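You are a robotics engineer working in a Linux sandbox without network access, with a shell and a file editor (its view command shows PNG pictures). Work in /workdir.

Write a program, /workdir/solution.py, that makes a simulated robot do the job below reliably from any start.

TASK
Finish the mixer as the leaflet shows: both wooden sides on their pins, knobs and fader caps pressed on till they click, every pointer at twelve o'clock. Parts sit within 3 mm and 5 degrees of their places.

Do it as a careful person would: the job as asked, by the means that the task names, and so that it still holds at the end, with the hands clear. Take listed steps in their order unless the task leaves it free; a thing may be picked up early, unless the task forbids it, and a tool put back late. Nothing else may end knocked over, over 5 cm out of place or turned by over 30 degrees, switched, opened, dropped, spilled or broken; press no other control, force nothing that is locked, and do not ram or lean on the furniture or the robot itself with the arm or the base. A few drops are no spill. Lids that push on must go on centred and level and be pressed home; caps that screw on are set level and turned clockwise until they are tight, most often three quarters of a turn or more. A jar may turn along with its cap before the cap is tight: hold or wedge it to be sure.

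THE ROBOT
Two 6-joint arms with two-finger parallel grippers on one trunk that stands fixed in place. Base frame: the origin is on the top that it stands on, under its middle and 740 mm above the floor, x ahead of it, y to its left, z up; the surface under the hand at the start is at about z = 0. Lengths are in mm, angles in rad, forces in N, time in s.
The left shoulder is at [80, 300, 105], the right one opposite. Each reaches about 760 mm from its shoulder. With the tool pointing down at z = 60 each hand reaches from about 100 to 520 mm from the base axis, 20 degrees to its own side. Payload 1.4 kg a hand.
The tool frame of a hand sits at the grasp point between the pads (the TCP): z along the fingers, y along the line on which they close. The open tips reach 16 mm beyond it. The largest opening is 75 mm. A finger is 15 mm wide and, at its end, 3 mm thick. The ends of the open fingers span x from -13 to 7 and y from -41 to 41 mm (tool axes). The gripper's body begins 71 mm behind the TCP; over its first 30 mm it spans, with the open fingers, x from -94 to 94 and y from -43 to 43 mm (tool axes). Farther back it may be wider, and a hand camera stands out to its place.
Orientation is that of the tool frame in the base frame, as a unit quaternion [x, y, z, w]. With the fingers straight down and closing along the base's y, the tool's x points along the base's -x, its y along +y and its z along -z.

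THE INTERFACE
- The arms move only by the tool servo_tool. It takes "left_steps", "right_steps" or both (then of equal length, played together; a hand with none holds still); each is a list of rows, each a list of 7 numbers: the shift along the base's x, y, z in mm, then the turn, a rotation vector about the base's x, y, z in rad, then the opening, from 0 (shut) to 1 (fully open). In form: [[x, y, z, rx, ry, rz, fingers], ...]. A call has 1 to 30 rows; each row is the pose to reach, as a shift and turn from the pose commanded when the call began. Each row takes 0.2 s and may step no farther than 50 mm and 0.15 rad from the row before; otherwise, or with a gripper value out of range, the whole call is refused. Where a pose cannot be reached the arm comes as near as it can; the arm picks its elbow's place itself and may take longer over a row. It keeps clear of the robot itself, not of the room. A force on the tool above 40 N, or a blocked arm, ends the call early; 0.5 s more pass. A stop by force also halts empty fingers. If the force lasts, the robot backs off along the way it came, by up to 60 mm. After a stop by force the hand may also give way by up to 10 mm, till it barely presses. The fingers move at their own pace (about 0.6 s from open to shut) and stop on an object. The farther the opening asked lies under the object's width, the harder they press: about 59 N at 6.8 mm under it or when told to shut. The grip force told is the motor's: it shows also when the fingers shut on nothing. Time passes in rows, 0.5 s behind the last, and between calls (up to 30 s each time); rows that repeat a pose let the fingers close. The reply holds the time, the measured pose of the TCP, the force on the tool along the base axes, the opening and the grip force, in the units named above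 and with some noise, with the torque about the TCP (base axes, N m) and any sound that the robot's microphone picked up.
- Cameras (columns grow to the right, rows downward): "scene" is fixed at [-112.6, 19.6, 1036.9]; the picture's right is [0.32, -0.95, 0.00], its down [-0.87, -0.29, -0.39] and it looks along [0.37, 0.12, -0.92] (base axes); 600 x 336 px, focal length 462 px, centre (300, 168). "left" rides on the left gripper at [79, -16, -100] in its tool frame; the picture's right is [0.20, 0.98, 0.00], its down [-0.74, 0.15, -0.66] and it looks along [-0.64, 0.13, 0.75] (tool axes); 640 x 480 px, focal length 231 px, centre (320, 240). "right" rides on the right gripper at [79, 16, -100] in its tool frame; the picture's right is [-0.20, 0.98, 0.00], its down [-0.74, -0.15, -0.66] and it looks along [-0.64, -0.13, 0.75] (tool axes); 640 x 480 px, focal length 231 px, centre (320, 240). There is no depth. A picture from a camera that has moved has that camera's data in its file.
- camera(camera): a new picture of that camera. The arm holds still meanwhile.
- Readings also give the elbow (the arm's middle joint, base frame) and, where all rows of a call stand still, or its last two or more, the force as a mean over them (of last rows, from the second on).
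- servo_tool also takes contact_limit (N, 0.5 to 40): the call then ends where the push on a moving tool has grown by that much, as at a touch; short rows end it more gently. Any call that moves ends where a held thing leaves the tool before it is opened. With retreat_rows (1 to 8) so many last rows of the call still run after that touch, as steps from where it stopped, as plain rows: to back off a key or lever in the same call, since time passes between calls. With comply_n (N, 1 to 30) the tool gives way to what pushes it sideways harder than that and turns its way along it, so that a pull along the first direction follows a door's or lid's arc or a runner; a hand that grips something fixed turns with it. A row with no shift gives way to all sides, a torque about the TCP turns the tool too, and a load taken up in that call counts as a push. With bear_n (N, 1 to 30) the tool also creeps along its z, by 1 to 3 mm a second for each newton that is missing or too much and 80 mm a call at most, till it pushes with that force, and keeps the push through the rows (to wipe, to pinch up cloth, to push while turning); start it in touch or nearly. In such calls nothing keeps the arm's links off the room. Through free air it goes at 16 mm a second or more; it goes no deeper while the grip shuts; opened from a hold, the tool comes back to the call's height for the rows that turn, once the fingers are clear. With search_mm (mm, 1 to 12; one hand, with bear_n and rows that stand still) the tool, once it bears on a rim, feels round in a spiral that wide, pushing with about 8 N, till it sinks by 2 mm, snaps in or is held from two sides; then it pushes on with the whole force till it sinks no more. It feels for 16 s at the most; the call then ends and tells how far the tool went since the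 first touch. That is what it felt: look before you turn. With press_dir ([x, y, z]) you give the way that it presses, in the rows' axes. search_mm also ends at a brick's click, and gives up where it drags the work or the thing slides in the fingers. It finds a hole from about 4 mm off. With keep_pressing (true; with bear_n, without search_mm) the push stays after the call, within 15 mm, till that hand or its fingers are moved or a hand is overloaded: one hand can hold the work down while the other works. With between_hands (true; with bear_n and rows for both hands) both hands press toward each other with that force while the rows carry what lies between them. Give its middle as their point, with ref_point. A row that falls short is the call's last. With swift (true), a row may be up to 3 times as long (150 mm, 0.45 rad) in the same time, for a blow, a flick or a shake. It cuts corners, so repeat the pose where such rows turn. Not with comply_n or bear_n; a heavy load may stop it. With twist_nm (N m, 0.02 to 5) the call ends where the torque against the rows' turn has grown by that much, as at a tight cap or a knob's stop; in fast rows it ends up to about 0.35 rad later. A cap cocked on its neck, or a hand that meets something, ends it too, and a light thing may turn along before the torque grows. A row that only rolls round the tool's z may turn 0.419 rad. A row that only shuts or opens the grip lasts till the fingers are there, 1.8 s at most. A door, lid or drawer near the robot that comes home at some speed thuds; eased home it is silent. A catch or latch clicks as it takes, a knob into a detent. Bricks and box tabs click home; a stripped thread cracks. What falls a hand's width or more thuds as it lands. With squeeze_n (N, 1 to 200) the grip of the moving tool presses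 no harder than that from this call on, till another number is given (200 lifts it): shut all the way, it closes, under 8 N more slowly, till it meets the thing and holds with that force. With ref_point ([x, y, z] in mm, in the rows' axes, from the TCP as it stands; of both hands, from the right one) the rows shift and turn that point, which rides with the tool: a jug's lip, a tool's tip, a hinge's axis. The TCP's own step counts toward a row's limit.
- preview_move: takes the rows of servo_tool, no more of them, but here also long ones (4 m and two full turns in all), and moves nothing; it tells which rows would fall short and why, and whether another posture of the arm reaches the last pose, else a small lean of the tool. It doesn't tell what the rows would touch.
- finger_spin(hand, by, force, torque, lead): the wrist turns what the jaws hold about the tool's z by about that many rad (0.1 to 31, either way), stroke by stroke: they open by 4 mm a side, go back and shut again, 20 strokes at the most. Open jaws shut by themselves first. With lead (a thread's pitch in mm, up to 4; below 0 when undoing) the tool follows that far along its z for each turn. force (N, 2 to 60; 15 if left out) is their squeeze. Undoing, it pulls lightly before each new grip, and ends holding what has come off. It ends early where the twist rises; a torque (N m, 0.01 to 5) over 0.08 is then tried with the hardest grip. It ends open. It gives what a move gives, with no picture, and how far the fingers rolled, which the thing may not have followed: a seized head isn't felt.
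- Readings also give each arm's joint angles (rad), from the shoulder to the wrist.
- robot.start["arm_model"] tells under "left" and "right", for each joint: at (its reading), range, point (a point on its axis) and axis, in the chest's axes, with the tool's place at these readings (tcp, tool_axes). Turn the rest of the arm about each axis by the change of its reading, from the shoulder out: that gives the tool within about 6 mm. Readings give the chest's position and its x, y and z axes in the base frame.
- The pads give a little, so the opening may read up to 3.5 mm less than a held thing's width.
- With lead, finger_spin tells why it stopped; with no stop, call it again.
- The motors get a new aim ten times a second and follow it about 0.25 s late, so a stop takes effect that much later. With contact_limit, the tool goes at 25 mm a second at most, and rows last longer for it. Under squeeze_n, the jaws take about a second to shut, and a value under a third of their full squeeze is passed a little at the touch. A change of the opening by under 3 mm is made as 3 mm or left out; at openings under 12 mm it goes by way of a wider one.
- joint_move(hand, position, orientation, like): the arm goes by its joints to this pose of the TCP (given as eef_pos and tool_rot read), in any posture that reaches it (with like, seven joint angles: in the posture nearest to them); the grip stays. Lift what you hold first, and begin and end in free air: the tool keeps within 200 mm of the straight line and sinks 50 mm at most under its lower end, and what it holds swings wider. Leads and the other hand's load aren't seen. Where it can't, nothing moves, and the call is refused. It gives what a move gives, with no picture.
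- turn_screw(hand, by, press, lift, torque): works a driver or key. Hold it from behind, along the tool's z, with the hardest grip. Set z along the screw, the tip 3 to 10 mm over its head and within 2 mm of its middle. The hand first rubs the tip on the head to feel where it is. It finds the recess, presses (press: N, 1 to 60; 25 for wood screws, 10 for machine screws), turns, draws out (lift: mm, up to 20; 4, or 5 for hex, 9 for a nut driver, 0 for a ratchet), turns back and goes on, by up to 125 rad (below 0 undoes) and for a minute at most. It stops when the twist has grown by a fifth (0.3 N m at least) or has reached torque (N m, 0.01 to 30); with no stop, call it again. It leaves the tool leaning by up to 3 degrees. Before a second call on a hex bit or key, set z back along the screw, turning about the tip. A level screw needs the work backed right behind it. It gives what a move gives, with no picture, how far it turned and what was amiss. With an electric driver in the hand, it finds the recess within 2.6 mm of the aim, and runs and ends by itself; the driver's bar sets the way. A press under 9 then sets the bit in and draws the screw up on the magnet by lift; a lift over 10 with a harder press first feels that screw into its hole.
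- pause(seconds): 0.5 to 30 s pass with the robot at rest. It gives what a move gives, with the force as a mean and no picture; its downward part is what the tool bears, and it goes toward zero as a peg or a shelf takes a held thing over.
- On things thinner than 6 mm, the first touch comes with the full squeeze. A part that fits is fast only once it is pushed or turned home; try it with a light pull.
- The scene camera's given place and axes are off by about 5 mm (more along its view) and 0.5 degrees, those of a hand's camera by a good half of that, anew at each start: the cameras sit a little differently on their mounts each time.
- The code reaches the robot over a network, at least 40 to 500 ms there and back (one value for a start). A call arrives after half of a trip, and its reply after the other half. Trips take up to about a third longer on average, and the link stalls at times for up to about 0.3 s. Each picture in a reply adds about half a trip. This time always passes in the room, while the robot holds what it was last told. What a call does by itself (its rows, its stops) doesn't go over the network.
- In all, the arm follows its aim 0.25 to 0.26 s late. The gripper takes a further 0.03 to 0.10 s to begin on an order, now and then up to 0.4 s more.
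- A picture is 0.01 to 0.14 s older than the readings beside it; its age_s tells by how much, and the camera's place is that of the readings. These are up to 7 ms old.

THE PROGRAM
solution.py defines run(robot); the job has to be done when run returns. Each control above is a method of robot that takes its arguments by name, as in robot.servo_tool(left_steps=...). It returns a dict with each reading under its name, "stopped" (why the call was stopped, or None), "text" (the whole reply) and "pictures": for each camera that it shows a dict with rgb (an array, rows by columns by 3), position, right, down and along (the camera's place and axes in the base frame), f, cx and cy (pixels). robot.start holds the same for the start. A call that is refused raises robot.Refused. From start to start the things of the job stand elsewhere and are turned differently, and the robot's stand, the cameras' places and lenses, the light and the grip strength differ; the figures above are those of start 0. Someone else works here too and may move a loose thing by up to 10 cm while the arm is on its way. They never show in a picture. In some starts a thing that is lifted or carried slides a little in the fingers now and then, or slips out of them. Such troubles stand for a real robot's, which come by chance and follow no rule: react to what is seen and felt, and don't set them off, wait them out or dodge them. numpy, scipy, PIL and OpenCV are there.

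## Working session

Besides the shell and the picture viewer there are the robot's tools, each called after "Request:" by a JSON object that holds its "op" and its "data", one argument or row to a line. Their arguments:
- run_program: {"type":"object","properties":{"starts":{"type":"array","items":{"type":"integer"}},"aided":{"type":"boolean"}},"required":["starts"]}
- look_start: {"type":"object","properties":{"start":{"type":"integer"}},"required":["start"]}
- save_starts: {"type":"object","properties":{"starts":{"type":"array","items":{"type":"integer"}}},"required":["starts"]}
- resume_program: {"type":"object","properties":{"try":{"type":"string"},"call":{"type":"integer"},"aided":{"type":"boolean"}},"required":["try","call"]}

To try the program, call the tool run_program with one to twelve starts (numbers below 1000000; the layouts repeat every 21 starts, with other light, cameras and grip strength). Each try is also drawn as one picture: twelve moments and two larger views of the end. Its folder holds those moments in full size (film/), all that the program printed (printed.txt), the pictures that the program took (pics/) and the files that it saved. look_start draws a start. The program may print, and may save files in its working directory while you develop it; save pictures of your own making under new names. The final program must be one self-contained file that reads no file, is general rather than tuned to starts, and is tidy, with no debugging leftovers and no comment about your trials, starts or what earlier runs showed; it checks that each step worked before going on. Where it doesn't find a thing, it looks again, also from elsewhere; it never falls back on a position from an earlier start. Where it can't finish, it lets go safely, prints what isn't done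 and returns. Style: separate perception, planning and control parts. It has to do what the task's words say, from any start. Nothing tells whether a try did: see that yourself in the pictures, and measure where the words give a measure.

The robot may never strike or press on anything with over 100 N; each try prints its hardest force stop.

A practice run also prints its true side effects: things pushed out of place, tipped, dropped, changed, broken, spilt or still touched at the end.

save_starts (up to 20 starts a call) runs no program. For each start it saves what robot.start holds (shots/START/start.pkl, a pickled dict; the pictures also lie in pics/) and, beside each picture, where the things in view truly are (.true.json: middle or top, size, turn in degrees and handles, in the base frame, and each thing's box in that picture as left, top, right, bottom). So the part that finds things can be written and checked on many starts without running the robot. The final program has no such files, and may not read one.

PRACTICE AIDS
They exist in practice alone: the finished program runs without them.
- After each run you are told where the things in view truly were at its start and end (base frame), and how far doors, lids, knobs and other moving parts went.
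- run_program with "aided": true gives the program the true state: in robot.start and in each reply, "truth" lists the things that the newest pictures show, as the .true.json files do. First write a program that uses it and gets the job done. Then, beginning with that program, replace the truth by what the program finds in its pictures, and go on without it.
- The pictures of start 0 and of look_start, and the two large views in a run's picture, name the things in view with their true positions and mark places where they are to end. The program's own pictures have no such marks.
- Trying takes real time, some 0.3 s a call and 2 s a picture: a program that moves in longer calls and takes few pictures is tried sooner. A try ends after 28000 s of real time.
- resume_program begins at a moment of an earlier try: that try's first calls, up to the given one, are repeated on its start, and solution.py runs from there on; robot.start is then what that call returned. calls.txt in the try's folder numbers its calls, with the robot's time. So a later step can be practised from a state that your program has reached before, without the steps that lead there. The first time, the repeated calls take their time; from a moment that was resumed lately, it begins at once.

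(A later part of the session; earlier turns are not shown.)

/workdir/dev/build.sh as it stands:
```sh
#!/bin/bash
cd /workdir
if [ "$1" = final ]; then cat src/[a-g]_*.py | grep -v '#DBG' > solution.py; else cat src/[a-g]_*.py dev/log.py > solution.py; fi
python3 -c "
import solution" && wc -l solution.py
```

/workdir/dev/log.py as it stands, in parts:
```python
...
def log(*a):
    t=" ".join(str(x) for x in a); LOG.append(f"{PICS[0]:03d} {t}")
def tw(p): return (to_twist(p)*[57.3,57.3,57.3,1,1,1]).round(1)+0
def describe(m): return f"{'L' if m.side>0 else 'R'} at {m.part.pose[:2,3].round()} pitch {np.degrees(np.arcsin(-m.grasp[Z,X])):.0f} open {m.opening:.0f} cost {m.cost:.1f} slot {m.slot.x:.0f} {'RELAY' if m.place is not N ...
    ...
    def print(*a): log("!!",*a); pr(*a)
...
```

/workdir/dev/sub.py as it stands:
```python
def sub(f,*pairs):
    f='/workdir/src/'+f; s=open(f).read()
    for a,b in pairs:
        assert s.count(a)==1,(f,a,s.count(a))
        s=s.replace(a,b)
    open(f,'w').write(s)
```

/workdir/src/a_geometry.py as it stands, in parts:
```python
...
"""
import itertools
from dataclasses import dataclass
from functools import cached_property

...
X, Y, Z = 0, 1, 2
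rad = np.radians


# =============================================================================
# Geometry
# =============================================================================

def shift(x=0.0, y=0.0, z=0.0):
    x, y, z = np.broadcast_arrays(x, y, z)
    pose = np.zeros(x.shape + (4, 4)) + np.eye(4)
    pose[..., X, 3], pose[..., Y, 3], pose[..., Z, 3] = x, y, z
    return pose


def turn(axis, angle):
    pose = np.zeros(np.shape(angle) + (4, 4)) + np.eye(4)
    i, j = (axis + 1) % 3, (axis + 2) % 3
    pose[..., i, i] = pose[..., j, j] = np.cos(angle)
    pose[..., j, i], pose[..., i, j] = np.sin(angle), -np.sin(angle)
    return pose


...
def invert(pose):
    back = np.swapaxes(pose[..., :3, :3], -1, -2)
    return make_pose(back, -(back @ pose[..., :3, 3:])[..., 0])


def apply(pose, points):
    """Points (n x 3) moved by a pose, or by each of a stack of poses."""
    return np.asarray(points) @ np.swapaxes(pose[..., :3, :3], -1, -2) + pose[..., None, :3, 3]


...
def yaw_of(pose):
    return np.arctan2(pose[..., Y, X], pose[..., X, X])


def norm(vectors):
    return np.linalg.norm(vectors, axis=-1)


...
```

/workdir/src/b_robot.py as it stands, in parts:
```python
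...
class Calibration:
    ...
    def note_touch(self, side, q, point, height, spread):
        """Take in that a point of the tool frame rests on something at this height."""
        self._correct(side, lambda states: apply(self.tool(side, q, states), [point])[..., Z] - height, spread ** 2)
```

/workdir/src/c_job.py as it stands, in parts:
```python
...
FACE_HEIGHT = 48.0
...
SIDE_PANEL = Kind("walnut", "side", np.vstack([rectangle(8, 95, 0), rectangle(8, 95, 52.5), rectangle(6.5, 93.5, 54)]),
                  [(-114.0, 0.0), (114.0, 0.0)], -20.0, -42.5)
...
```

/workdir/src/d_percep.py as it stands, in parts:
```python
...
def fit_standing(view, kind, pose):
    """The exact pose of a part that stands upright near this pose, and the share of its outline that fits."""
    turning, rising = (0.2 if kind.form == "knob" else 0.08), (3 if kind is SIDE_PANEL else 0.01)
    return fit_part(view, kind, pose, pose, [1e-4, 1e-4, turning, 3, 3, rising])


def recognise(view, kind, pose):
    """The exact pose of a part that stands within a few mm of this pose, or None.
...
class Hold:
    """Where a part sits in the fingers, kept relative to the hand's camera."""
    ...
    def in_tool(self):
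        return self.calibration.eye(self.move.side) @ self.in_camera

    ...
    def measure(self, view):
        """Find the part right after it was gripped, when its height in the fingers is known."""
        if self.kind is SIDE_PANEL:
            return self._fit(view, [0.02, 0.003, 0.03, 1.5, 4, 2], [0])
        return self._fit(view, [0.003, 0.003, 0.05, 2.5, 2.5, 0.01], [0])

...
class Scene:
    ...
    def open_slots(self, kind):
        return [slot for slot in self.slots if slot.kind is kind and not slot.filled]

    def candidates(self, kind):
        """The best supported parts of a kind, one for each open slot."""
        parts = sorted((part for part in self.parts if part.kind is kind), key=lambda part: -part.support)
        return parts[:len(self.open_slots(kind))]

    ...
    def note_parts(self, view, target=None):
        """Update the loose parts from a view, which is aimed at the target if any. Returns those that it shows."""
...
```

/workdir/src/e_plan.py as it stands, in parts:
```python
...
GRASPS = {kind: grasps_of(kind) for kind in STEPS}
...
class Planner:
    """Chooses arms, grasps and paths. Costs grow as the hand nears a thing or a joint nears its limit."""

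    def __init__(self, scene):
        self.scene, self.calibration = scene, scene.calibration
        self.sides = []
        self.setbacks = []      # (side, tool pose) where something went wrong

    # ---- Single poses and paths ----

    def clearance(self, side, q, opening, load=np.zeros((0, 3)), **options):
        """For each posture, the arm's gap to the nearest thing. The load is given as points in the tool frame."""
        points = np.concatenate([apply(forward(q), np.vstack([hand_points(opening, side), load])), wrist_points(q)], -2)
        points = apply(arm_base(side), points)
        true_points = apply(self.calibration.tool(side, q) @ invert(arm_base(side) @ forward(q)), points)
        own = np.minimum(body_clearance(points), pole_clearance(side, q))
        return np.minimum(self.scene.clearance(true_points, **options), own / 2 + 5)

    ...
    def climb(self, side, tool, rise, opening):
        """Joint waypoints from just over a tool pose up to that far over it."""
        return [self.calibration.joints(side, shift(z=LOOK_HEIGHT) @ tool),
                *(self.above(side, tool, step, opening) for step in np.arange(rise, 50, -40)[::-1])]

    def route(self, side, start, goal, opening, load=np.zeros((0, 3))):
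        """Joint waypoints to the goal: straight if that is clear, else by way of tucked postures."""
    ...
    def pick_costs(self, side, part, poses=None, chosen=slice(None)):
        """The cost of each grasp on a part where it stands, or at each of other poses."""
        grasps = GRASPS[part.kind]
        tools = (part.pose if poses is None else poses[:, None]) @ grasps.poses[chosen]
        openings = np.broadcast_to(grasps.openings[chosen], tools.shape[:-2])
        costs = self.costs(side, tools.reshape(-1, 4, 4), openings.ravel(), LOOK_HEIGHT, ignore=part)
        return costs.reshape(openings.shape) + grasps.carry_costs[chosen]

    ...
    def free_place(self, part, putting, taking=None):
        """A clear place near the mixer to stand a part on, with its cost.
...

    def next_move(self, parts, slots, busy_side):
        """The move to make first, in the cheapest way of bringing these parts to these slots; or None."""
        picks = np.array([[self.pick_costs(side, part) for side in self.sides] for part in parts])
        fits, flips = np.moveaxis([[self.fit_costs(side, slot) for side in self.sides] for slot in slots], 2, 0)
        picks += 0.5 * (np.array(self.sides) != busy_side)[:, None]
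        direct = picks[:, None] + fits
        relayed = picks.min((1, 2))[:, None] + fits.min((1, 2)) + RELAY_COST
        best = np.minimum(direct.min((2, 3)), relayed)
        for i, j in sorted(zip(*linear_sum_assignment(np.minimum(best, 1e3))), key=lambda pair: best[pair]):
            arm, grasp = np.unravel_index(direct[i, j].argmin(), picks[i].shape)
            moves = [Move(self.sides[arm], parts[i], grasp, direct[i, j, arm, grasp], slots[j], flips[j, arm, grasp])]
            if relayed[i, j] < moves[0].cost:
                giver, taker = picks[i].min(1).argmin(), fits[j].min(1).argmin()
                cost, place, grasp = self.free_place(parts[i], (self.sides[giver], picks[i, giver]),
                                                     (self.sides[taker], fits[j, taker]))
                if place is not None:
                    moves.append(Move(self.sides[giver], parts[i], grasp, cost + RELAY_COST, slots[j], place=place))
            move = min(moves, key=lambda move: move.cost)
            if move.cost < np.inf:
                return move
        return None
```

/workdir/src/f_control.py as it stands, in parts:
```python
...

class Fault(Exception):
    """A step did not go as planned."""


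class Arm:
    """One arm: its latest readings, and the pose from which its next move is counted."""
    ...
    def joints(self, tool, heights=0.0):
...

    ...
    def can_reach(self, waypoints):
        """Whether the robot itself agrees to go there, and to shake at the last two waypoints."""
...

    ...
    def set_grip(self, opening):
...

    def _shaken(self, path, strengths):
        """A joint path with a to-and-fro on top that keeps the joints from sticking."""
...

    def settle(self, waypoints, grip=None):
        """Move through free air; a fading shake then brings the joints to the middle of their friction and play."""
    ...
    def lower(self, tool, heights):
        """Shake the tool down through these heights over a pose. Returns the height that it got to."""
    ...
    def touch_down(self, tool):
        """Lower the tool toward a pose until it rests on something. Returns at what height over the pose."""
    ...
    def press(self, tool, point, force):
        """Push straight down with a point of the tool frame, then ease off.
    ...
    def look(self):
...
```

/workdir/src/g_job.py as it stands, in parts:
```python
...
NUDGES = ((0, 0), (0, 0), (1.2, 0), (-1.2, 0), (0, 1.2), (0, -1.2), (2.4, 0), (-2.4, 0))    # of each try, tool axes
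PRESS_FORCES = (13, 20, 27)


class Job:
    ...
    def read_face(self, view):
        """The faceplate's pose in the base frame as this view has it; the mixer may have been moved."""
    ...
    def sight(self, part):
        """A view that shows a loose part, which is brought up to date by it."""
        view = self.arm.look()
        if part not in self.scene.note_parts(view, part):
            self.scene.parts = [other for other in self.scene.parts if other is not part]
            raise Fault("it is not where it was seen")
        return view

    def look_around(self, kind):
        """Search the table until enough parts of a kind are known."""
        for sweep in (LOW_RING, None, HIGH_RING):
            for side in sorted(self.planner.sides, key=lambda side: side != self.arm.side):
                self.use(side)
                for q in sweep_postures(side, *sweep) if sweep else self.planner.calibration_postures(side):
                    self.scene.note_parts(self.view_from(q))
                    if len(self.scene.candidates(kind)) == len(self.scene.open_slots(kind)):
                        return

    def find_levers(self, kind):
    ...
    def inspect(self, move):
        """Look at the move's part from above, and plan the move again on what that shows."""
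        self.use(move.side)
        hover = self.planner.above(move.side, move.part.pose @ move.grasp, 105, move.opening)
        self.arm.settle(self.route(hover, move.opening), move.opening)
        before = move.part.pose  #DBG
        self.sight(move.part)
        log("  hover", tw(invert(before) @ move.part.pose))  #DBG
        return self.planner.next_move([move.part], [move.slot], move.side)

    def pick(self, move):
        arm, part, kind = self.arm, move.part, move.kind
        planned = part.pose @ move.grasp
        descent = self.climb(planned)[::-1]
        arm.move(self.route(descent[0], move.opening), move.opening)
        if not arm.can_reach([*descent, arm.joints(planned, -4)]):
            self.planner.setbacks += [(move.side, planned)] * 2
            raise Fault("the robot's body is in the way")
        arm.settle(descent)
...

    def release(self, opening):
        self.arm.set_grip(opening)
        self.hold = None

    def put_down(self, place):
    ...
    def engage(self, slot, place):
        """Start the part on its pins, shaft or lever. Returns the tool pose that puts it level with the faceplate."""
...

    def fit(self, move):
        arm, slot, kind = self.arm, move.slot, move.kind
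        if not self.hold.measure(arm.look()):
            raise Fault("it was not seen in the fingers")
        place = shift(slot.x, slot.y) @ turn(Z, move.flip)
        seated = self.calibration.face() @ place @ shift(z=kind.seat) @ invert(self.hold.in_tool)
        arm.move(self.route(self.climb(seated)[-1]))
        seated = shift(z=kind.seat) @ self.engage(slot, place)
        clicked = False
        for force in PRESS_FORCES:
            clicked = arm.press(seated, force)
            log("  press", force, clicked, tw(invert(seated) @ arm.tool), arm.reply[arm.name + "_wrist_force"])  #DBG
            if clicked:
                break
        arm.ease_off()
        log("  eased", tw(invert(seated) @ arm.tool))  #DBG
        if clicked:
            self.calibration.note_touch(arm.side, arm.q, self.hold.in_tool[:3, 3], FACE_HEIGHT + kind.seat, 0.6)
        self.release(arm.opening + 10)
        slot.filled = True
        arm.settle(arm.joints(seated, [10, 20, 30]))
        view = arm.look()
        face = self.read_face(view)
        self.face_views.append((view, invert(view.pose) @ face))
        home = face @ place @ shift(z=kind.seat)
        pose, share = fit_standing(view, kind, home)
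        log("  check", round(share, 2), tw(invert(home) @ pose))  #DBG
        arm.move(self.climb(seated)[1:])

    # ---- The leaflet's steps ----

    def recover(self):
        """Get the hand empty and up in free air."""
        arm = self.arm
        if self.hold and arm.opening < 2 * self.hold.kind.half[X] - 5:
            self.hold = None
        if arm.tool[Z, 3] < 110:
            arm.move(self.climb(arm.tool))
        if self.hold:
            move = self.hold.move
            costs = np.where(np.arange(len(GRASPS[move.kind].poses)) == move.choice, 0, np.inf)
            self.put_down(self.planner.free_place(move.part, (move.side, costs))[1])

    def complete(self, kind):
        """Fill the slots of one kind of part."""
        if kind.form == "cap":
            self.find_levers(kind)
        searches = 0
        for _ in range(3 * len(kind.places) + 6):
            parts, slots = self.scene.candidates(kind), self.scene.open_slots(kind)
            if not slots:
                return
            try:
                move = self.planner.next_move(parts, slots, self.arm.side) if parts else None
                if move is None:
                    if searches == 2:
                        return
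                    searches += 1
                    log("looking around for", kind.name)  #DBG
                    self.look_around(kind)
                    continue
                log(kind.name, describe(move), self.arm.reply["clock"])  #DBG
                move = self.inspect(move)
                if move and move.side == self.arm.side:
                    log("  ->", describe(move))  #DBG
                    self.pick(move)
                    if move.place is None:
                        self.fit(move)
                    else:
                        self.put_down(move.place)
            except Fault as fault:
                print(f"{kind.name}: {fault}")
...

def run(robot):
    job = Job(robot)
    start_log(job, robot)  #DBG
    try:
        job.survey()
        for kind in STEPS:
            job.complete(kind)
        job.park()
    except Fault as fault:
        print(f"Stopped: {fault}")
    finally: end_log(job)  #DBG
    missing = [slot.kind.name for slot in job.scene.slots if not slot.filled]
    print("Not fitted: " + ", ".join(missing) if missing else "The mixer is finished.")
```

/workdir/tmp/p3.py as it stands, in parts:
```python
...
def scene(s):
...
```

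```bash
cd /workdir; python3 - <<'E'
exec(open('dev/sub.py').read())
sub('g_job.py',
('''        """A view that shows a loose part, which is brought up to date by it."""
        view = self.arm.look()
        if part not in self.scene.note_parts(view, part):
            self.scene.parts = [other for other in self.scene.parts if other is not part]
            raise Fault("it is not where it was seen")
        return view
''','''        """Bring a loose part up to date from a new view. Returns how its pose has changed."""
        view, expected = self.arm.look(), part.pose
        guesses = [part.pose] if part in self.scene.note_parts(view, part) else []
        guesses += [expected] if part.kind is not SIDE_PANEL else []
        pose = next((pose for pose in (recognise(view, part.kind, guess) for guess in guesses) if pose is not None), None)
        if pose is None:
            self.scene.parts.remove(part)
            raise Fault("it is not where it was seen")
        period = part.kind.period
        part.pose = pose @ turn(Z, np.round(yaw_of(invert(pose) @ expected) / period) * period)
        return invert(expected) @ part.pose
'''),
('''                    if len(self.scene.candidates(kind)) == len(self.scene.open_slots(kind)):
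                        return
''','''                    if len(self.scene.candidates(kind, SURE)) == len(self.scene.open_slots(kind)):
                        return
'''),
('''        self.arm.settle(self.route(hover, move.opening), move.opening)
        before = move.part.pose  #DBG
        self.sight(move.part)
        log("  hover", tw(invert(before) @ move.part.pose))  #DBG
''','''        with self.planner.attempt(move):
            self.arm.settle(self.route(hover, move.opening), move.opening)
        change = self.sight(move.part)
        log("  hover", tw(change))  #DBG
'''),
)
s=open('src/g_job.py').read()
a=s.index('    def pick(self, move):'); b=s.index('    def release(self, opening):')
s=s[:a]+'''    def approach(self, move):
        """Bring the open fingers just over the part, and find its exact pose from there."""
        arm, planned = self.arm, move.part.pose @ move.grasp
        descent = self.climb(planned)[::-1]
        with self.planner.attempt(move):
            arm.move(self.route(descent[0], move.opening), move.opening)
            if not arm.can_reach(np.array([*descent, arm.joints(planned, -4)])):
                raise Fault("the robot's body is in the way")
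            arm.settle(descent)
        change = self.sight(move.part)
        log("  close", 1, tw(change))  #DBG
        if norm(change[:2, 3]) > 8 or abs(yaw_of(change)) > rad(20):
            raise Fault("it has moved")

    def pick(self, move):
        arm, part, kind = self.arm, move.part, move.kind
        self.approach(move)
        tool = part.pose @ move.grasp
        with self.planner.attempt(move):
            if self.planner.pick_costs(move.side, part)[move.choice] == np.inf:
                raise Fault("there is no room for the fingers")
            height = arm.lower(tool, np.linspace(22, 0, 8)) if kind is SIDE_PANEL else arm.touch_down(tool)
            log("  down", tw(invert(tool) @ arm.tool), "h", round(height, 1))  #DBG
            if height > (4 if kind is SIDE_PANEL else 9):
                raise Fault("the fingers landed on something")
            if kind is not SIDE_PANEL:
                self.calibration.note_touch(arm.side, arm.q, invert(move.grasp)[:3, 3], 0, 1.5)
            arm.set_grip(0)
            log("  grip", arm.opening)  #DBG
            if not 2 * kind.half[X] - 4 < arm.opening < np.ptp(apply(invert(move.grasp), kind.corners)[:, Y]) + 2.5:
                arm.set_grip(move.opening)
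                raise Fault("it was not gripped")
        self.scene.parts.remove(part)
        self.hold = Hold(move, self.calibration, invert(move.grasp))
        arm.move(self.climb(tool))

'''+s[b:]
a=s.index('    def fit(self, move):'); b=s.index("    # ---- The leaflet's steps ----")
s=s[:a]+'''    def press_home(self, seated):
        """Push the held part onto its seat, harder each time, until it clicks or, if it is a side, lies flat."""
        arm, kind, point = self.arm, self.hold.kind, self.hold.in_tool[:3, 3]
        if kind is SIDE_PANEL:
            arm.lower(seated, np.linspace(12, -1, 8))
            log("  lowered", tw(invert(seated) @ arm.tool))  #DBG
        for force in PRESS_FORCES:
            arm.press(seated, point, force)
            if kind is SIDE_PANEL and arm.tool[Z, 3] < seated[Z, 3] + 2.5:
                return
            if arm.clicked:
                self.calibration.note_touch(arm.side, arm.q, point, FACE_HEIGHT + kind.seat, 0.6)
                return
        raise Fault("it would not go home")

    def let_go_and_check(self, kind, place, seated):
        """Leave a fitted part and look at it. Returns its home and its pose, in the base frame."""
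        arm = self.arm
        self.release(arm.opening + 10)
        arm.settle(arm.joints(seated, [10, 20, 30]))
        view = arm.look()
        face = self.read_face(view)
        self.face_views.append((view, invert(view.pose) @ face))
        home = face @ place @ shift(z=kind.seat)
        pose, share = fit_standing(view, kind, home)
        log("  check", round(share, 2), tw(invert(home) @ pose))  #DBG
        return home, pose

    def fit(self, move):
        arm, slot, kind, hold = self.arm, move.slot, move.kind, self.hold
        if not hold.measure(arm.look()):
            raise Fault("it was not seen in the fingers")
        place = shift(slot.x, slot.y) @ turn(Z, move.flip)
        seated = self.calibration.face() @ place @ shift(z=kind.seat) @ invert(hold.in_tool)
        arm.move(self.route(self.climb(seated)[-1]))
        arm.clicked = False
        test = kind.colour == "red" and len(self.scene.open_slots(kind)) == 3  #DBG
        seated = shift(z=kind.seat) @ self.engage(slot, place @ turn(Z, rad(9) * test))
        self.press_home(seated)
        slot.filled = True
        home, pose = self.let_go_and_check(kind, place, seated)
        for _ in range(2):
            error = yaw_of(invert(home) @ pose)
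            if kind.form != "knob" or abs(error) < rad(3.2):
                break
            arm.lower(pose @ invert(hold.in_tool), np.linspace(27, 1, 9))
            arm.set_grip(0)
            path = pose @ turn(Z, np.minimum(np.arange(1, 9) / 4, 1) * -error) @ invert(hold.in_tool)
            arm.move(arm._shaken(arm.joints(path, 1.0), np.linspace(1, 0.5, 8)))
            seated = path[-1]
            log("  turned", tw(invert(seated) @ arm.tool), arm.reply[arm.name + "_torque"])  #DBG
            arm.move([arm.q] * 2)
            home, pose = self.let_go_and_check(kind, place, seated)
        arm.move(self.climb(seated)[1:])

'''+s[b:]
a=s.index("    def recover(self):")
s=s[:a]+'''    def recover(self):
        """Get the hand empty and up in free air."""
        arm = self.arm
        for _ in range(4):
            if self.hold and arm.opening < 2 * self.hold.kind.half[X] - 5:
                log("  lost it", arm.tool[:3, 3].round())  #DBG
                self.hold = None
                arm.look()  #DBG
            try:
                if arm.tool[Z, 3] < 110:
                    arm.move(self.climb(arm.tool))
                if self.hold:
                    self.put_down(self.planner.place_to_rest(self.hold.move))
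                return
            except Fault as fault:
                print(f"While backing off: {fault}")

    def complete(self, kind):
        """Fill the slots of one kind of part."""
        if kind.form == "cap":
            self.find_levers(kind)
        searches = 0
        for _ in range(4 * len(kind.places) + 8):
            parts, slots = self.scene.candidates(kind, 0 if searches else SURE), self.scene.open_slots(kind)
            if not slots:
                return
            try:
                move = self.planner.next_move(parts, slots, self.arm.side) if parts else None
                if move is None:
                    if searches == 2:
                        return
                    searches += 1
                    log("looking around for", kind.name)  #DBG
                    self.look_around(kind)
                    continue
                log(kind.name, describe(move), self.arm.reply["clock"])  #DBG
                move = self.inspect(move)
                if move and move.side == self.arm.side:
                    log("  ->", describe(move))  #DBG
                    self.pick(move)
                    if move.place is None:
                        self.fit(move)
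                    else:
                        self.put_down(move.place)
            except Fault as fault:
                print(f"{kind.name}: {fault}")
                self.recover()


'''+s[s.index("def run(robot):"):]
s=s.replace('''PRESS_FORCES = (13, 20, 27)
''','''PRESS_FORCES = (14, 20, 27)
SURE = 1.1      # the support from which a sighted part is taken for real
''')
open('src/g_job.py','w').write(s)
sub('d_percep.py',
('''    def candidates(self, kind):
        """The best supported parts of a kind, one for each open slot."""
        parts = sorted((part for part in self.parts if part.kind is kind), key=lambda part: -part.support)
        return parts[:len(self.open_slots(kind))]''','''    def candidates(self, kind, least_support=0.0):
        """The best supported parts of a kind, one for each open slot."""
        parts = [part for part in self.parts if part.kind is kind and part.support > least_support]
        return sorted(parts, key=lambda part: -part.support)[:len(self.open_slots(kind))]'''))
sub('a_geometry.py',("import itertools\n","import itertools\nfrom contextlib import contextmanager\n"),
('''rad = np.radians
''','''rad = np.radians


class Fault(Exception):
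    """A step did not go as planned."""
'''))
sub('f_control.py',('''class Fault(Exception):
    """A step did not go as planned."""


''',''))
sub('e_plan.py',('''    # ---- Single poses and paths ----
''','''    @contextmanager
    def attempt(self, move):
        """If the steps within fail, later plans shun this way of taking the part."""
        try:
            yield
        except Fault:
            self.setbacks.append((move.side, move.part.pose @ move.grasp))
            raise

    # ---- Single poses and paths ----
'''),
('''    def next_move(self, parts, slots, busy_side):''','''    def place_to_rest(self, move):
        """Where to stand a part that is held for this move; at worst where it came from."""
        costs = np.where(np.arange(len(GRASPS[move.kind].poses)) == move.choice, 0, np.inf)
        cost, place, _ = self.free_place(move.part, (move.side, costs))
        return place if cost < np.inf else move.part.pose

    def next_move(self, parts, slots, busy_side):'''))
E
dev/build.sh; (python3 tmp/p3.py 0 1 2 3 4 5 6 7 8 9 10 > tmp/o1.txt 2>&1 & python3 tmp/p3.py 11 12 13 14 15 16 17 18 19 20 > tmp/o2.txt 2>&1; wait); cat tmp/o1.txt tmp/o2.txt | cut -c1-220
```

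```text
1742 solution.py
0 [1, -1] 7s vias 0 gap 22: bR8/24 gL9
1 [1, -1] 8s vias 1 gap 14: bR5 yR7 wR5/12
2 [1, -1] 7s vias 0 gap 12: rL7/24
3 [1, -1] 6s vias 1 gap 29: 
4 [1, -1] 7s vias 1 gap 27: bL8/-12
5 [1, -1] 7s vias 3 gap 12: wL12/-24 rL6/-12 bR5
6 [1, -1] 6s vias 2 gap 24: 
7 [1, -1] 7s vias 0 gap 12: 
8 [1, -1] 6s vias 1 gap 12: 
9 [-1] 5s vias 0 gap 29: wR*17/34
10 [1, -1] 8s vias 0 gap 16: gL*23/12
11 [1, -1] 7s vias 0 gap 14: rR5/-24
12 [1, -1] 7s vias 0 gap 11: 
13 [1, -1] 7s vias 1 gap 9: 
14 [1, -1] 7s vias 0 gap 9: wR9/-12
15 [1, -1] 8s vias 1 gap 18: 
16 [1, -1] 8s vias 2 gap 8: wL*19/12 yL5
17 [1, -1] 6s vias 0 gap 19: 
18 [1, -1] 7s vias 0 gap 14: 
19 [1, -1] 6s vias 0 gap 24: rR9/-12 gR5/-12
20 [1, -1] 7s vias 1 gap 6: rR11/12
```

Request:
{"op": "run_program", "data": {
  "starts": [0,13,1,5,9,16]
}}

```text
start 0: the program ran to its end; ended at 1174 s after 552 calls; force stops 0; side effects: none; picture: runs/019_start0/film.png
truly, at the start (base frame, mm): mixer middle [351.0, 87.0, 31.0], turned -89.0 degrees; walnut side panel middle [294.0, 243.0, 27.0], turned -90.0 degrees; walnut side panel middle [197.0, -29.0, 27.0], turned -175.0 degrees; red mixer knob middle [276.0, 321.0, 9.0], turned 143.0 degrees; red mixer knob middle [265.0, -239.0, 9.0], turned 38.0 degrees; red mixer knob middle [419.0, 375.0, 9.0], turned 169.0 degrees; red mixer knob middle [124.0, -181.0, 9.0], turned 9.0 degrees; blue mixer knob middle [339.0, 361.0, 9.0], turned -157.0 degrees; blue mixer knob middle [462.0, -94.0, 9.0], turned -134.0 degrees; blue mixer knob middle [332.0, -238.0, 9.0], turned 19.0 degrees; blue mixer knob middle [371.0, 314.0, 9.0], turned 164.0 degrees; yellow mixer knob middle [276.0, -102.0, 9.0], turned -39.0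 degrees; white fader cap middle [185.0, 433.0, 7.0], turned 145.0 degrees; white fader cap middle [392.0, -222.0, 7.0], turned 157.0 degrees; white fader cap middle [167.0, 240.0, 7.0], turned -101.0 degrees; white fader cap middle [403.0, -101.0, 7.0], turned 80.0 degrees
truly, at the end (base frame, mm): mixer middle [351.0, 87.0, 31.0], turned -89.0 degrees; walnut side panel middle [348.0, 201.0, 33.0], turned -88.0 degrees; walnut side panel middle [353.0, -26.0, 33.0], turned 91.0 degrees; red mixer knob middle [418.0, 131.0, 59.0], turned -88.0 degrees; red mixer knob middle [420.0, 51.0, 59.0], turned -89.0 degrees; red mixer knob middle [417.0, 171.0, 59.0], turned -82.0 degrees; red mixer knob middle [419.0, 91.0, 59.0], turned -87.0 degrees; blue mixer knob middle [377.0, 90.0, 59.0], turned -90.0 degrees; blue mixer knob middle [375.0, 170.0, 59.0], turned -89.0 degrees; blue mixer knob middle [378.0, 50.0, 59.0], turned -86.0 degrees; blue mixer knob middle [376.0, 130.0, 59.0], turned -88.0 degrees; yellow mixer knob middle [400.0, 8.0, 59.0], turned -88.0 degrees; white fader cap middle [295.0, 128.0, 57.0], turned 91.0 degrees; white fader cap middle [311.0, 88.0, 57.0], turned -89.0 degrees; white fader cap middle [290.0, 48.0, 57.0], turned 89.0 degrees; green fader cap middle [317.0, 6.0, 57.0], turned 92.0 degrees
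walnut side: it has moved
blue knob: it would not go on
Not fitted: white cap

start 13: the program ran to its end; ended at 1159 s after 550 calls; force stops 0; side effects: none; picture: runs/019_start13/film.png
truly, at the start (base frame, mm): mixer middle [281.0, -14.0, 31.0], turned -84.0 degrees; walnut side panel middle [326.0, 150.0, 27.0], turned -88.0 degrees; walnut side panel middle [296.0, -181.0, 27.0], turned -88.0 degrees; red mixer knob middle [198.0, 171.0, 9.0], turned -165.0 degrees; red mixer knob middle [296.0, -292.0, 9.0], turned -104.0 degrees; red mixer knob middle [402.0, 292.0, 9.0], turned -167.0 degrees; red mixer knob middle [88.0, -105.0, 9.0], turned 160.0 degrees; blue mixer knob middle [195.0, 225.0, 9.0], turned 72.0 degrees; blue mixer knob middle [377.0, -222.0, 9.0], turned -49.0 degrees; blue mixer knob middle [245.0, -312.0, 9.0], turned 23.0 degrees; blue mixer knob middle [461.0, 218.0, 9.0], turned -176.0 degrees; yellow mixer knob middle [298.0, -243.0, 9.0], turned -48.0 degrees; white fader cap middle [237.0, 240.0, 7.0], turned 162.0 degrees; white fader cap middle [386.0, -353.0, 7.0], turned 158.0 degrees; white fader cap middle [398.0, 211.0, 7.0], turned 37.0 degrees; white fader cap middle [341.0, -294.0, 7.0], turned -23.0 degrees
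truly, at the end (base frame, mm): mixer middle [281.0, -14.0, 31.0], turned -84.0 degrees; walnut side panel middle [269.0, 99.0, 33.0], turned -84.0 degrees; walnut side panel middle [292.0, -127.0, 33.0], turned -85.0 degrees; red mixer knob middle [340.0, 75.0, 59.0], turned -83.0 degrees; red mixer knob middle [352.0, -45.0, 59.0], turned -84.0 degrees; red mixer knob middle [344.0, 35.0, 59.0], turned -84.0 degrees; red mixer knob middle [348.0, -5.0, 59.0], turned -75.0 degrees; blue mixer knob middle [298.0, 70.0, 59.0], turned -84.0 degrees; blue mixer knob middle [306.0, -9.0, 59.0], turned -86.0 degrees; blue mixer knob middle [302.0, 31.0, 59.0], turned -86.0 degrees; blue mixer knob middle [310.0, -49.0, 59.0], turned -85.0 degrees; yellow mixer knob middle [335.0, -89.0, 59.0], turned -85.0 degrees; white fader cap middle [243.0, 65.0, 57.0], turned 96.0 degrees; white fader cap middle [223.0, -58.0, 57.0], turned -86.0 degrees; white fader cap middle [222.0, 22.0, 57.0], turned 96.0 degrees; white fader cap middle [241.0, -16.0, 57.0], turned 95.0 degrees
walnut side: stopped in row 12 (right hand): the held thing left the tool; the commanded pose is now the measured one
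walnut side: it would not go home
walnut side: it would not go home
Not fitted: walnut side

start 1: the program ran to its end; ended at 2495 s after 1004 calls; force stops 0; side effects: none; picture: runs/019_start1/film.png
truly, at the start (base frame, mm): mixer middle [327.0, 20.0, 31.0], turned -90.0 degrees; walnut side panel middle [252.0, 171.0, 27.0], turned -91.0 degrees; walnut side panel middle [518.0, -253.0, 27.0], turned 94.0 degrees; red mixer knob middle [150.0, 98.0, 9.0], turned 51.0 degrees; red mixer knob middle [338.0, -246.0, 9.0], turned -104.0 degrees; red mixer knob middle [135.0, 31.0, 9.0], turned 161.0 degrees; blue mixer knob middle [372.0, 300.0, 9.0], turned 54.0 degrees; blue mixer knob middle [327.0, -135.0, 9.0], turned 154.0 degrees; blue mixer knob middle [190.0, -235.0, 9.0], turned -96.0 degrees; blue mixer knob middle [369.0, 213.0, 9.0], turned -164.0 degrees; yellow mixer knob middle [274.0, -149.0, 9.0], turned -30.0 degrees; white fader cap middle [294.0, 364.0, 7.0], turned 12.0 degrees; white fader cap middle [420.0, -172.0, 7.0], turned -5.0 degrees; white fader cap middle [282.0, 216.0, 7.0], turned -5.0 degrees; white fader cap middle [460.0, -134.0, 7.0], turned 29.0 degrees; green fader cap middle [280.0, 263.0, 7.0], turned 12.0 degrees
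truly, at the end (base frame, mm): mixer middle [345.0, 41.0, 31.0], turned -104.0 degrees; walnut side panel middle [373.0, 151.0, 33.0], turned -104.0 degrees; walnut side panel middle [318.0, -70.0, 33.0], turned 76.0 degrees; red mixer knob middle [210.0, 10.0, 8.0], turned 73.0 degrees; red mixer knob middle [402.0, -13.0, 59.0], turned -103.0 degrees; red mixer knob middle [181.0, 567.0, 8.0], turned 136.0 degrees; red mixer knob middle [190.0, 95.0, 8.0], turned 54.0 degrees; blue mixer knob middle [371.0, 36.0, 59.0], turned -105.0 degrees; blue mixer knob middle [381.0, 75.0, 59.0], turned -103.0 degrees; blue mixer knob middle [361.0, -2.0, 59.0], turned -106.0 degrees; blue mixer knob middle [390.0, 114.0, 59.0], turned -103.0 degrees; yellow mixer knob middle [372.0, -48.0, 59.0], turned -105.0 degrees; white fader cap middle [307.0, 52.0, 57.0], turned 76.0 degrees; white fader cap middle [276.0, 19.0, 57.0], turned 76.0 degrees; white fader cap middle [302.0, 95.0, 57.0], turned -104.0 degrees; white fader cap middle [453.0, -131.0, 7.0], turned 24.0 degrees
red knob: it would not go home
red knob: it is not where it was seen
red knob: it would not go on
While backing off: the table was not felt
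While backing off: the table was not felt
While backing off: the table was not felt
While backing off: the table was not felt
red knob: it could not be lined up
red knob: it would not go on
While backing off: the table was not felt
While backing off: the table was not felt
While backing off: the table was not felt
While backing off: the table was not felt
red knob: it would not go on
While backing off: the table was not felt
red knob: it would not go on
While backing off: the table was not felt
While backing off: the table was not felt
red knob: it would not go on
While backing off: the table was not felt
While backing off: the table was not felt
While backing off: the table was not felt
While backing off: the table was not felt
red knob: it would not go on
While backing off: the table was not felt
While backing off: the table was not felt
While backing off: the table was not felt
While backing off: the table was not felt
red knob: it is not where it was seen
red knob: it is not where it was seen
red knob: it is not where it was seen
red knob: it would not go home
While backing off: the table was not felt
While backing off: the table was not felt
While backing off: the table was not felt
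While backing off: the table was not felt
red knob: it is not where it was seen
red knob: it is not where it was seen
red knob: it is not where it was seen
red knob: it is not where it was seen
red knob: a pose is out of reach
red knob: a pose is out of reach
While backing off: the table was not felt
While backing off: the table was not felt
While backing off: the table was not felt
While backing off: the table was not felt
red knob: it is not where it was seen
red knob: it is not where it was seen
blue knob: the fingers landed on something
blue knob: the fingers landed on something
blue knob: a pose is out of reach
Not fitted: red knob, red knob, red knob, white cap

start 5: the program ran to its end; ended at 1328 s after 612 calls; force stops 0; side effects: none; picture: runs/019_start5/film.png
truly, at the start (base frame, mm): mixer middle [317.0, -17.0, 31.0], turned 175.0 degrees; walnut side panel middle [142.0, 291.0, 27.0], turned 178.0 degrees; walnut side panel middle [264.0, -158.0, 27.0], turned -94.0 degrees; red mixer knob middle [90.0, 75.0, 9.0], turned -45.0 degrees; red mixer knob middle [353.0, -298.0, 9.0], turned -100.0 degrees; red mixer knob middle [220.0, 197.0, 9.0], turned 42.0 degrees; red mixer knob middle [308.0, -239.0, 9.0], turned 177.0 degrees; blue mixer knob middle [347.0, 310.0, 9.0], turned 129.0 degrees; blue mixer knob middle [466.0, -219.0, 9.0], turned -85.0 degrees; blue mixer knob middle [13.0, -127.0, 9.0], turned 54.0 degrees; blue mixer knob middle [314.0, 119.0, 9.0], turned -71.0 degrees; yellow mixer knob middle [389.0, -176.0, 9.0], turned -8.0 degrees; white fader cap middle [118.0, 148.0, 7.0], turned 58.0 degrees; white fader cap middle [373.0, -358.0, 7.0], turned -3.0 degrees; white fader cap middle [379.0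, 211.0, 7.0], turned 113.0 degrees; white fader cap middle [416.0, -242.0, 7.0], turned -170.0 degrees
truly, at the end (base frame, mm): mixer middle [265.0, -16.0, 31.0], turned 170.0 degrees; walnut side panel middle [142.0, 291.0, 27.0], turned 178.0 degrees; walnut side panel middle [153.0, 4.0, 33.0], turned -11.0 degrees; red mixer knob middle [215.0, -76.0, 59.0], turned 172.0 degrees; red mixer knob middle [294.0, -91.0, 59.0], turned 178.0 degrees; red mixer knob middle [255.0, -83.0, 59.0], turned 171.0 degrees; red mixer knob middle [333.0, -98.0, 59.0], turned 170.0 degrees; blue mixer knob middle [223.0, -35.0, 59.0], turned 169.0 degrees; blue mixer knob middle [341.0, -57.0, 59.0], turned 170.0 degrees; blue mixer knob middle [302.0, -49.0, 59.0], turned 169.0 degrees; blue mixer knob middle [262.0, -42.0, 59.0], turned 169.0 degrees; yellow mixer knob middle [178.0, -48.0, 59.0], turned 171.0 degrees; white fader cap middle [239.0, 52.0, 57.0], turned 170.0 degrees; white fader cap middle [351.0, -1.0, 57.0], turned 170.0 degrees; white fader cap middle [316.0, 30.0, 57.0], turned -10.0 degrees; white fader cap middle [274.0, 23.0, 57.0], turned -10.0 degrees
red knob: the robot's body is in the way
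Not fitted: walnut side

start 9: the program ran to its end; ended at 900 s after 438 calls; force stops 0; side effects: none; picture: runs/019_start9/film.png
truly, at the start (base frame, mm): mixer middle [322.0, -409.0, 31.0], turned -89.0 degrees; walnut side panel middle [253.0, -247.0, 27.0], turned -87.0 degrees; walnut side panel middle [243.0, -578.0, 27.0], turned -87.0 degrees; red mixer knob middle [268.0, -703.0, 9.0], turned 135.0 degrees; red mixer knob middle [410.0, -160.0, 9.0], turned -169.0 degrees; red mixer knob middle [92.0, -592.0, 9.0], turned 143.0 degrees; blue mixer knob middle [270.0, -143.0, 9.0], turned 87.0 degrees; blue mixer knob middle [382.0, -643.0, 9.0], turned 120.0 degrees; blue mixer knob middle [135.0, -678.0, 9.0], turned -67.0 degrees; blue mixer knob middle [306.0, -147.0, 9.0], turned -100.0 degrees; yellow mixer knob middle [228.0, -685.0, 9.0], turned -89.0 degrees; white fader cap middle [429.0, -741.0, 7.0], turned -131.0 degrees; white fader cap middle [296.0, -187.0, 7.0], turned -121.0 degrees; white fader cap middle [446.0, -604.0, 7.0], turned -6.0 degrees; green fader cap middle [456.0, -253.0, 7.0], turned -65.0 degrees; band t-shirt middle [317.0, 63.0, 30.0], its own corners (two of the hem, then the upper outer ends) [[211.0, 104.0, 3.0], [310.0, -4.0, 1.0], [320.0, 22.0, 1.0], [282.0, 144.0, 1.0]], the middle of its top edge [396.0, 50.0, 4.0], 19% lying open
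truly, at the end (base frame, mm): mixer middle [322.0, -409.0, 31.0], turned -89.0 degrees; walnut side panel middle [324.0, -523.0, 33.0], turned -89.0 degrees; walnut side panel middle [319.0, -295.0, 33.0], turned -89.0 degrees; red mixer knob middle [391.0, -445.0, 59.0], turned -88.0 degrees; red mixer knob middle [389.0, -365.0, 59.0], turned -81.0 degrees; red mixer knob middle [390.0, -405.0, 59.0], turned -89.0 degrees; red mixer knob middle [388.0, -325.0, 59.0], turned -88.0 degrees; blue mixer knob middle [346.0, -326.0, 59.0], turned -88.0 degrees; blue mixer knob middle [348.0, -406.0, 59.0], turned -89.0 degrees; blue mixer knob middle [349.0, -446.0, 59.0], turned -86.0 degrees; blue mixer knob middle [347.0, -366.0, 59.0], turned -87.0 degrees; yellow mixer knob middle [370.0, -488.0, 59.0], turned -88.0 degrees; white fader cap middle [282.0, -408.0, 57.0], turned -89.0 degrees; white fader cap middle [290.0, -327.0, 57.0], turned 92.0 degrees; white fader cap middle [261.0, -448.0, 57.0], turned -90.0 degrees; white fader cap middle [266.0, -368.0, 57.0], turned 90.0 degrees
red knob: the robot's body is in the way
red knob: the robot's body is in the way
white cap: it is not where it was seen
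The mixer is finished.

start 16: the program ran to its end; ended at 1070 s after 480 calls; force stops 0; side effects: none; picture: runs/019_start16/film.png
truly, at the start (base frame, mm): mixer middle [261.0, 96.0, 31.0], turned 96.0 degrees; walnut side panel middle [570.0, 322.0, 27.0], turned 92.0 degrees; walnut side panel middle [311.0, -73.0, 27.0], turned -92.0 degrees; red mixer knob middle [250.0, 311.0, 9.0], turned -42.0 degrees; red mixer knob middle [241.0, -231.0, 9.0], turned -24.0 degrees; red mixer knob middle [391.0, 360.0, 9.0], turned -72.0 degrees; red mixer knob middle [127.0, -58.0, 9.0], turned -127.0 degrees; blue mixer knob middle [414.0, 411.0, 9.0], turned -125.0 degrees; blue mixer knob middle [335.0, -145.0, 9.0], turned -54.0 degrees; blue mixer knob middle [336.0, 308.0, 9.0], turned -118.0 degrees; yellow mixer knob middle [224.0, -140.0, 9.0], turned -52.0 degrees; white fader cap middle [211.0, 405.0, 7.0], turned -135.0 degrees; white fader cap middle [287.0, -172.0, 7.0], turned -49.0 degrees; white fader cap middle [205.0, 292.0, 7.0], turned -13.0 degrees; white fader cap middle [441.0, -31.0, 7.0], turned -127.0 degrees; green fader cap middle [423.0, 211.0, 7.0], turned 46.0 degrees
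truly, at the end (base frame, mm): mixer middle [261.0, 96.0, 31.0], turned 96.0 degrees; walnut side panel middle [570.0, 322.0, 27.0], turned 92.0 degrees; walnut side panel middle [249.0, 210.0, 33.0], turned 96.0 degrees; red mixer knob middle [198.0, 47.0, 59.0], turned 96.0 degrees; red mixer knob middle [203.0, 8.0, 59.0], turned 96.0 degrees; blue mixer knob middle [240.0, 52.0, 59.0], turned 94.0 degrees; blue mixer knob middle [236.0, 92.0, 59.0], turned 95.0 degrees; blue mixer knob middle [231.0, 131.0, 59.0], turned 94.0 degrees; yellow mixer knob middle [206.0, 171.0, 59.0], turned 96.0 degrees; white fader cap middle [319.0, 141.0, 57.0], turned -84.0 degrees; white fader cap middle [321.0, 60.0, 57.0], turned -84.0 degrees; white fader cap middle [301.0, 99.0, 57.0], turned -84.0 degrees; white fader cap middle [300.0, 18.0, 57.0], turned 96.0 degrees; green fader cap middle [289.0, 180.0, 57.0], turned 96.0 degrees; band t-shirt middle [317.0, 563.0, 30.0], its own corners (two of the hem, then the upper outer ends) [[211.0, 604.0, 3.0], [310.0, 496.0, 1.0], [320.0, 522.0, 1.0], [282.0, 644.0, 1.0]], the middle of its top edge [396.0, 550.0, 4.0], 19% lying open; red patch lead middle [293.0, -426.0, 2.0]
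walnut side: it would not go home
Not fitted: walnut side
```

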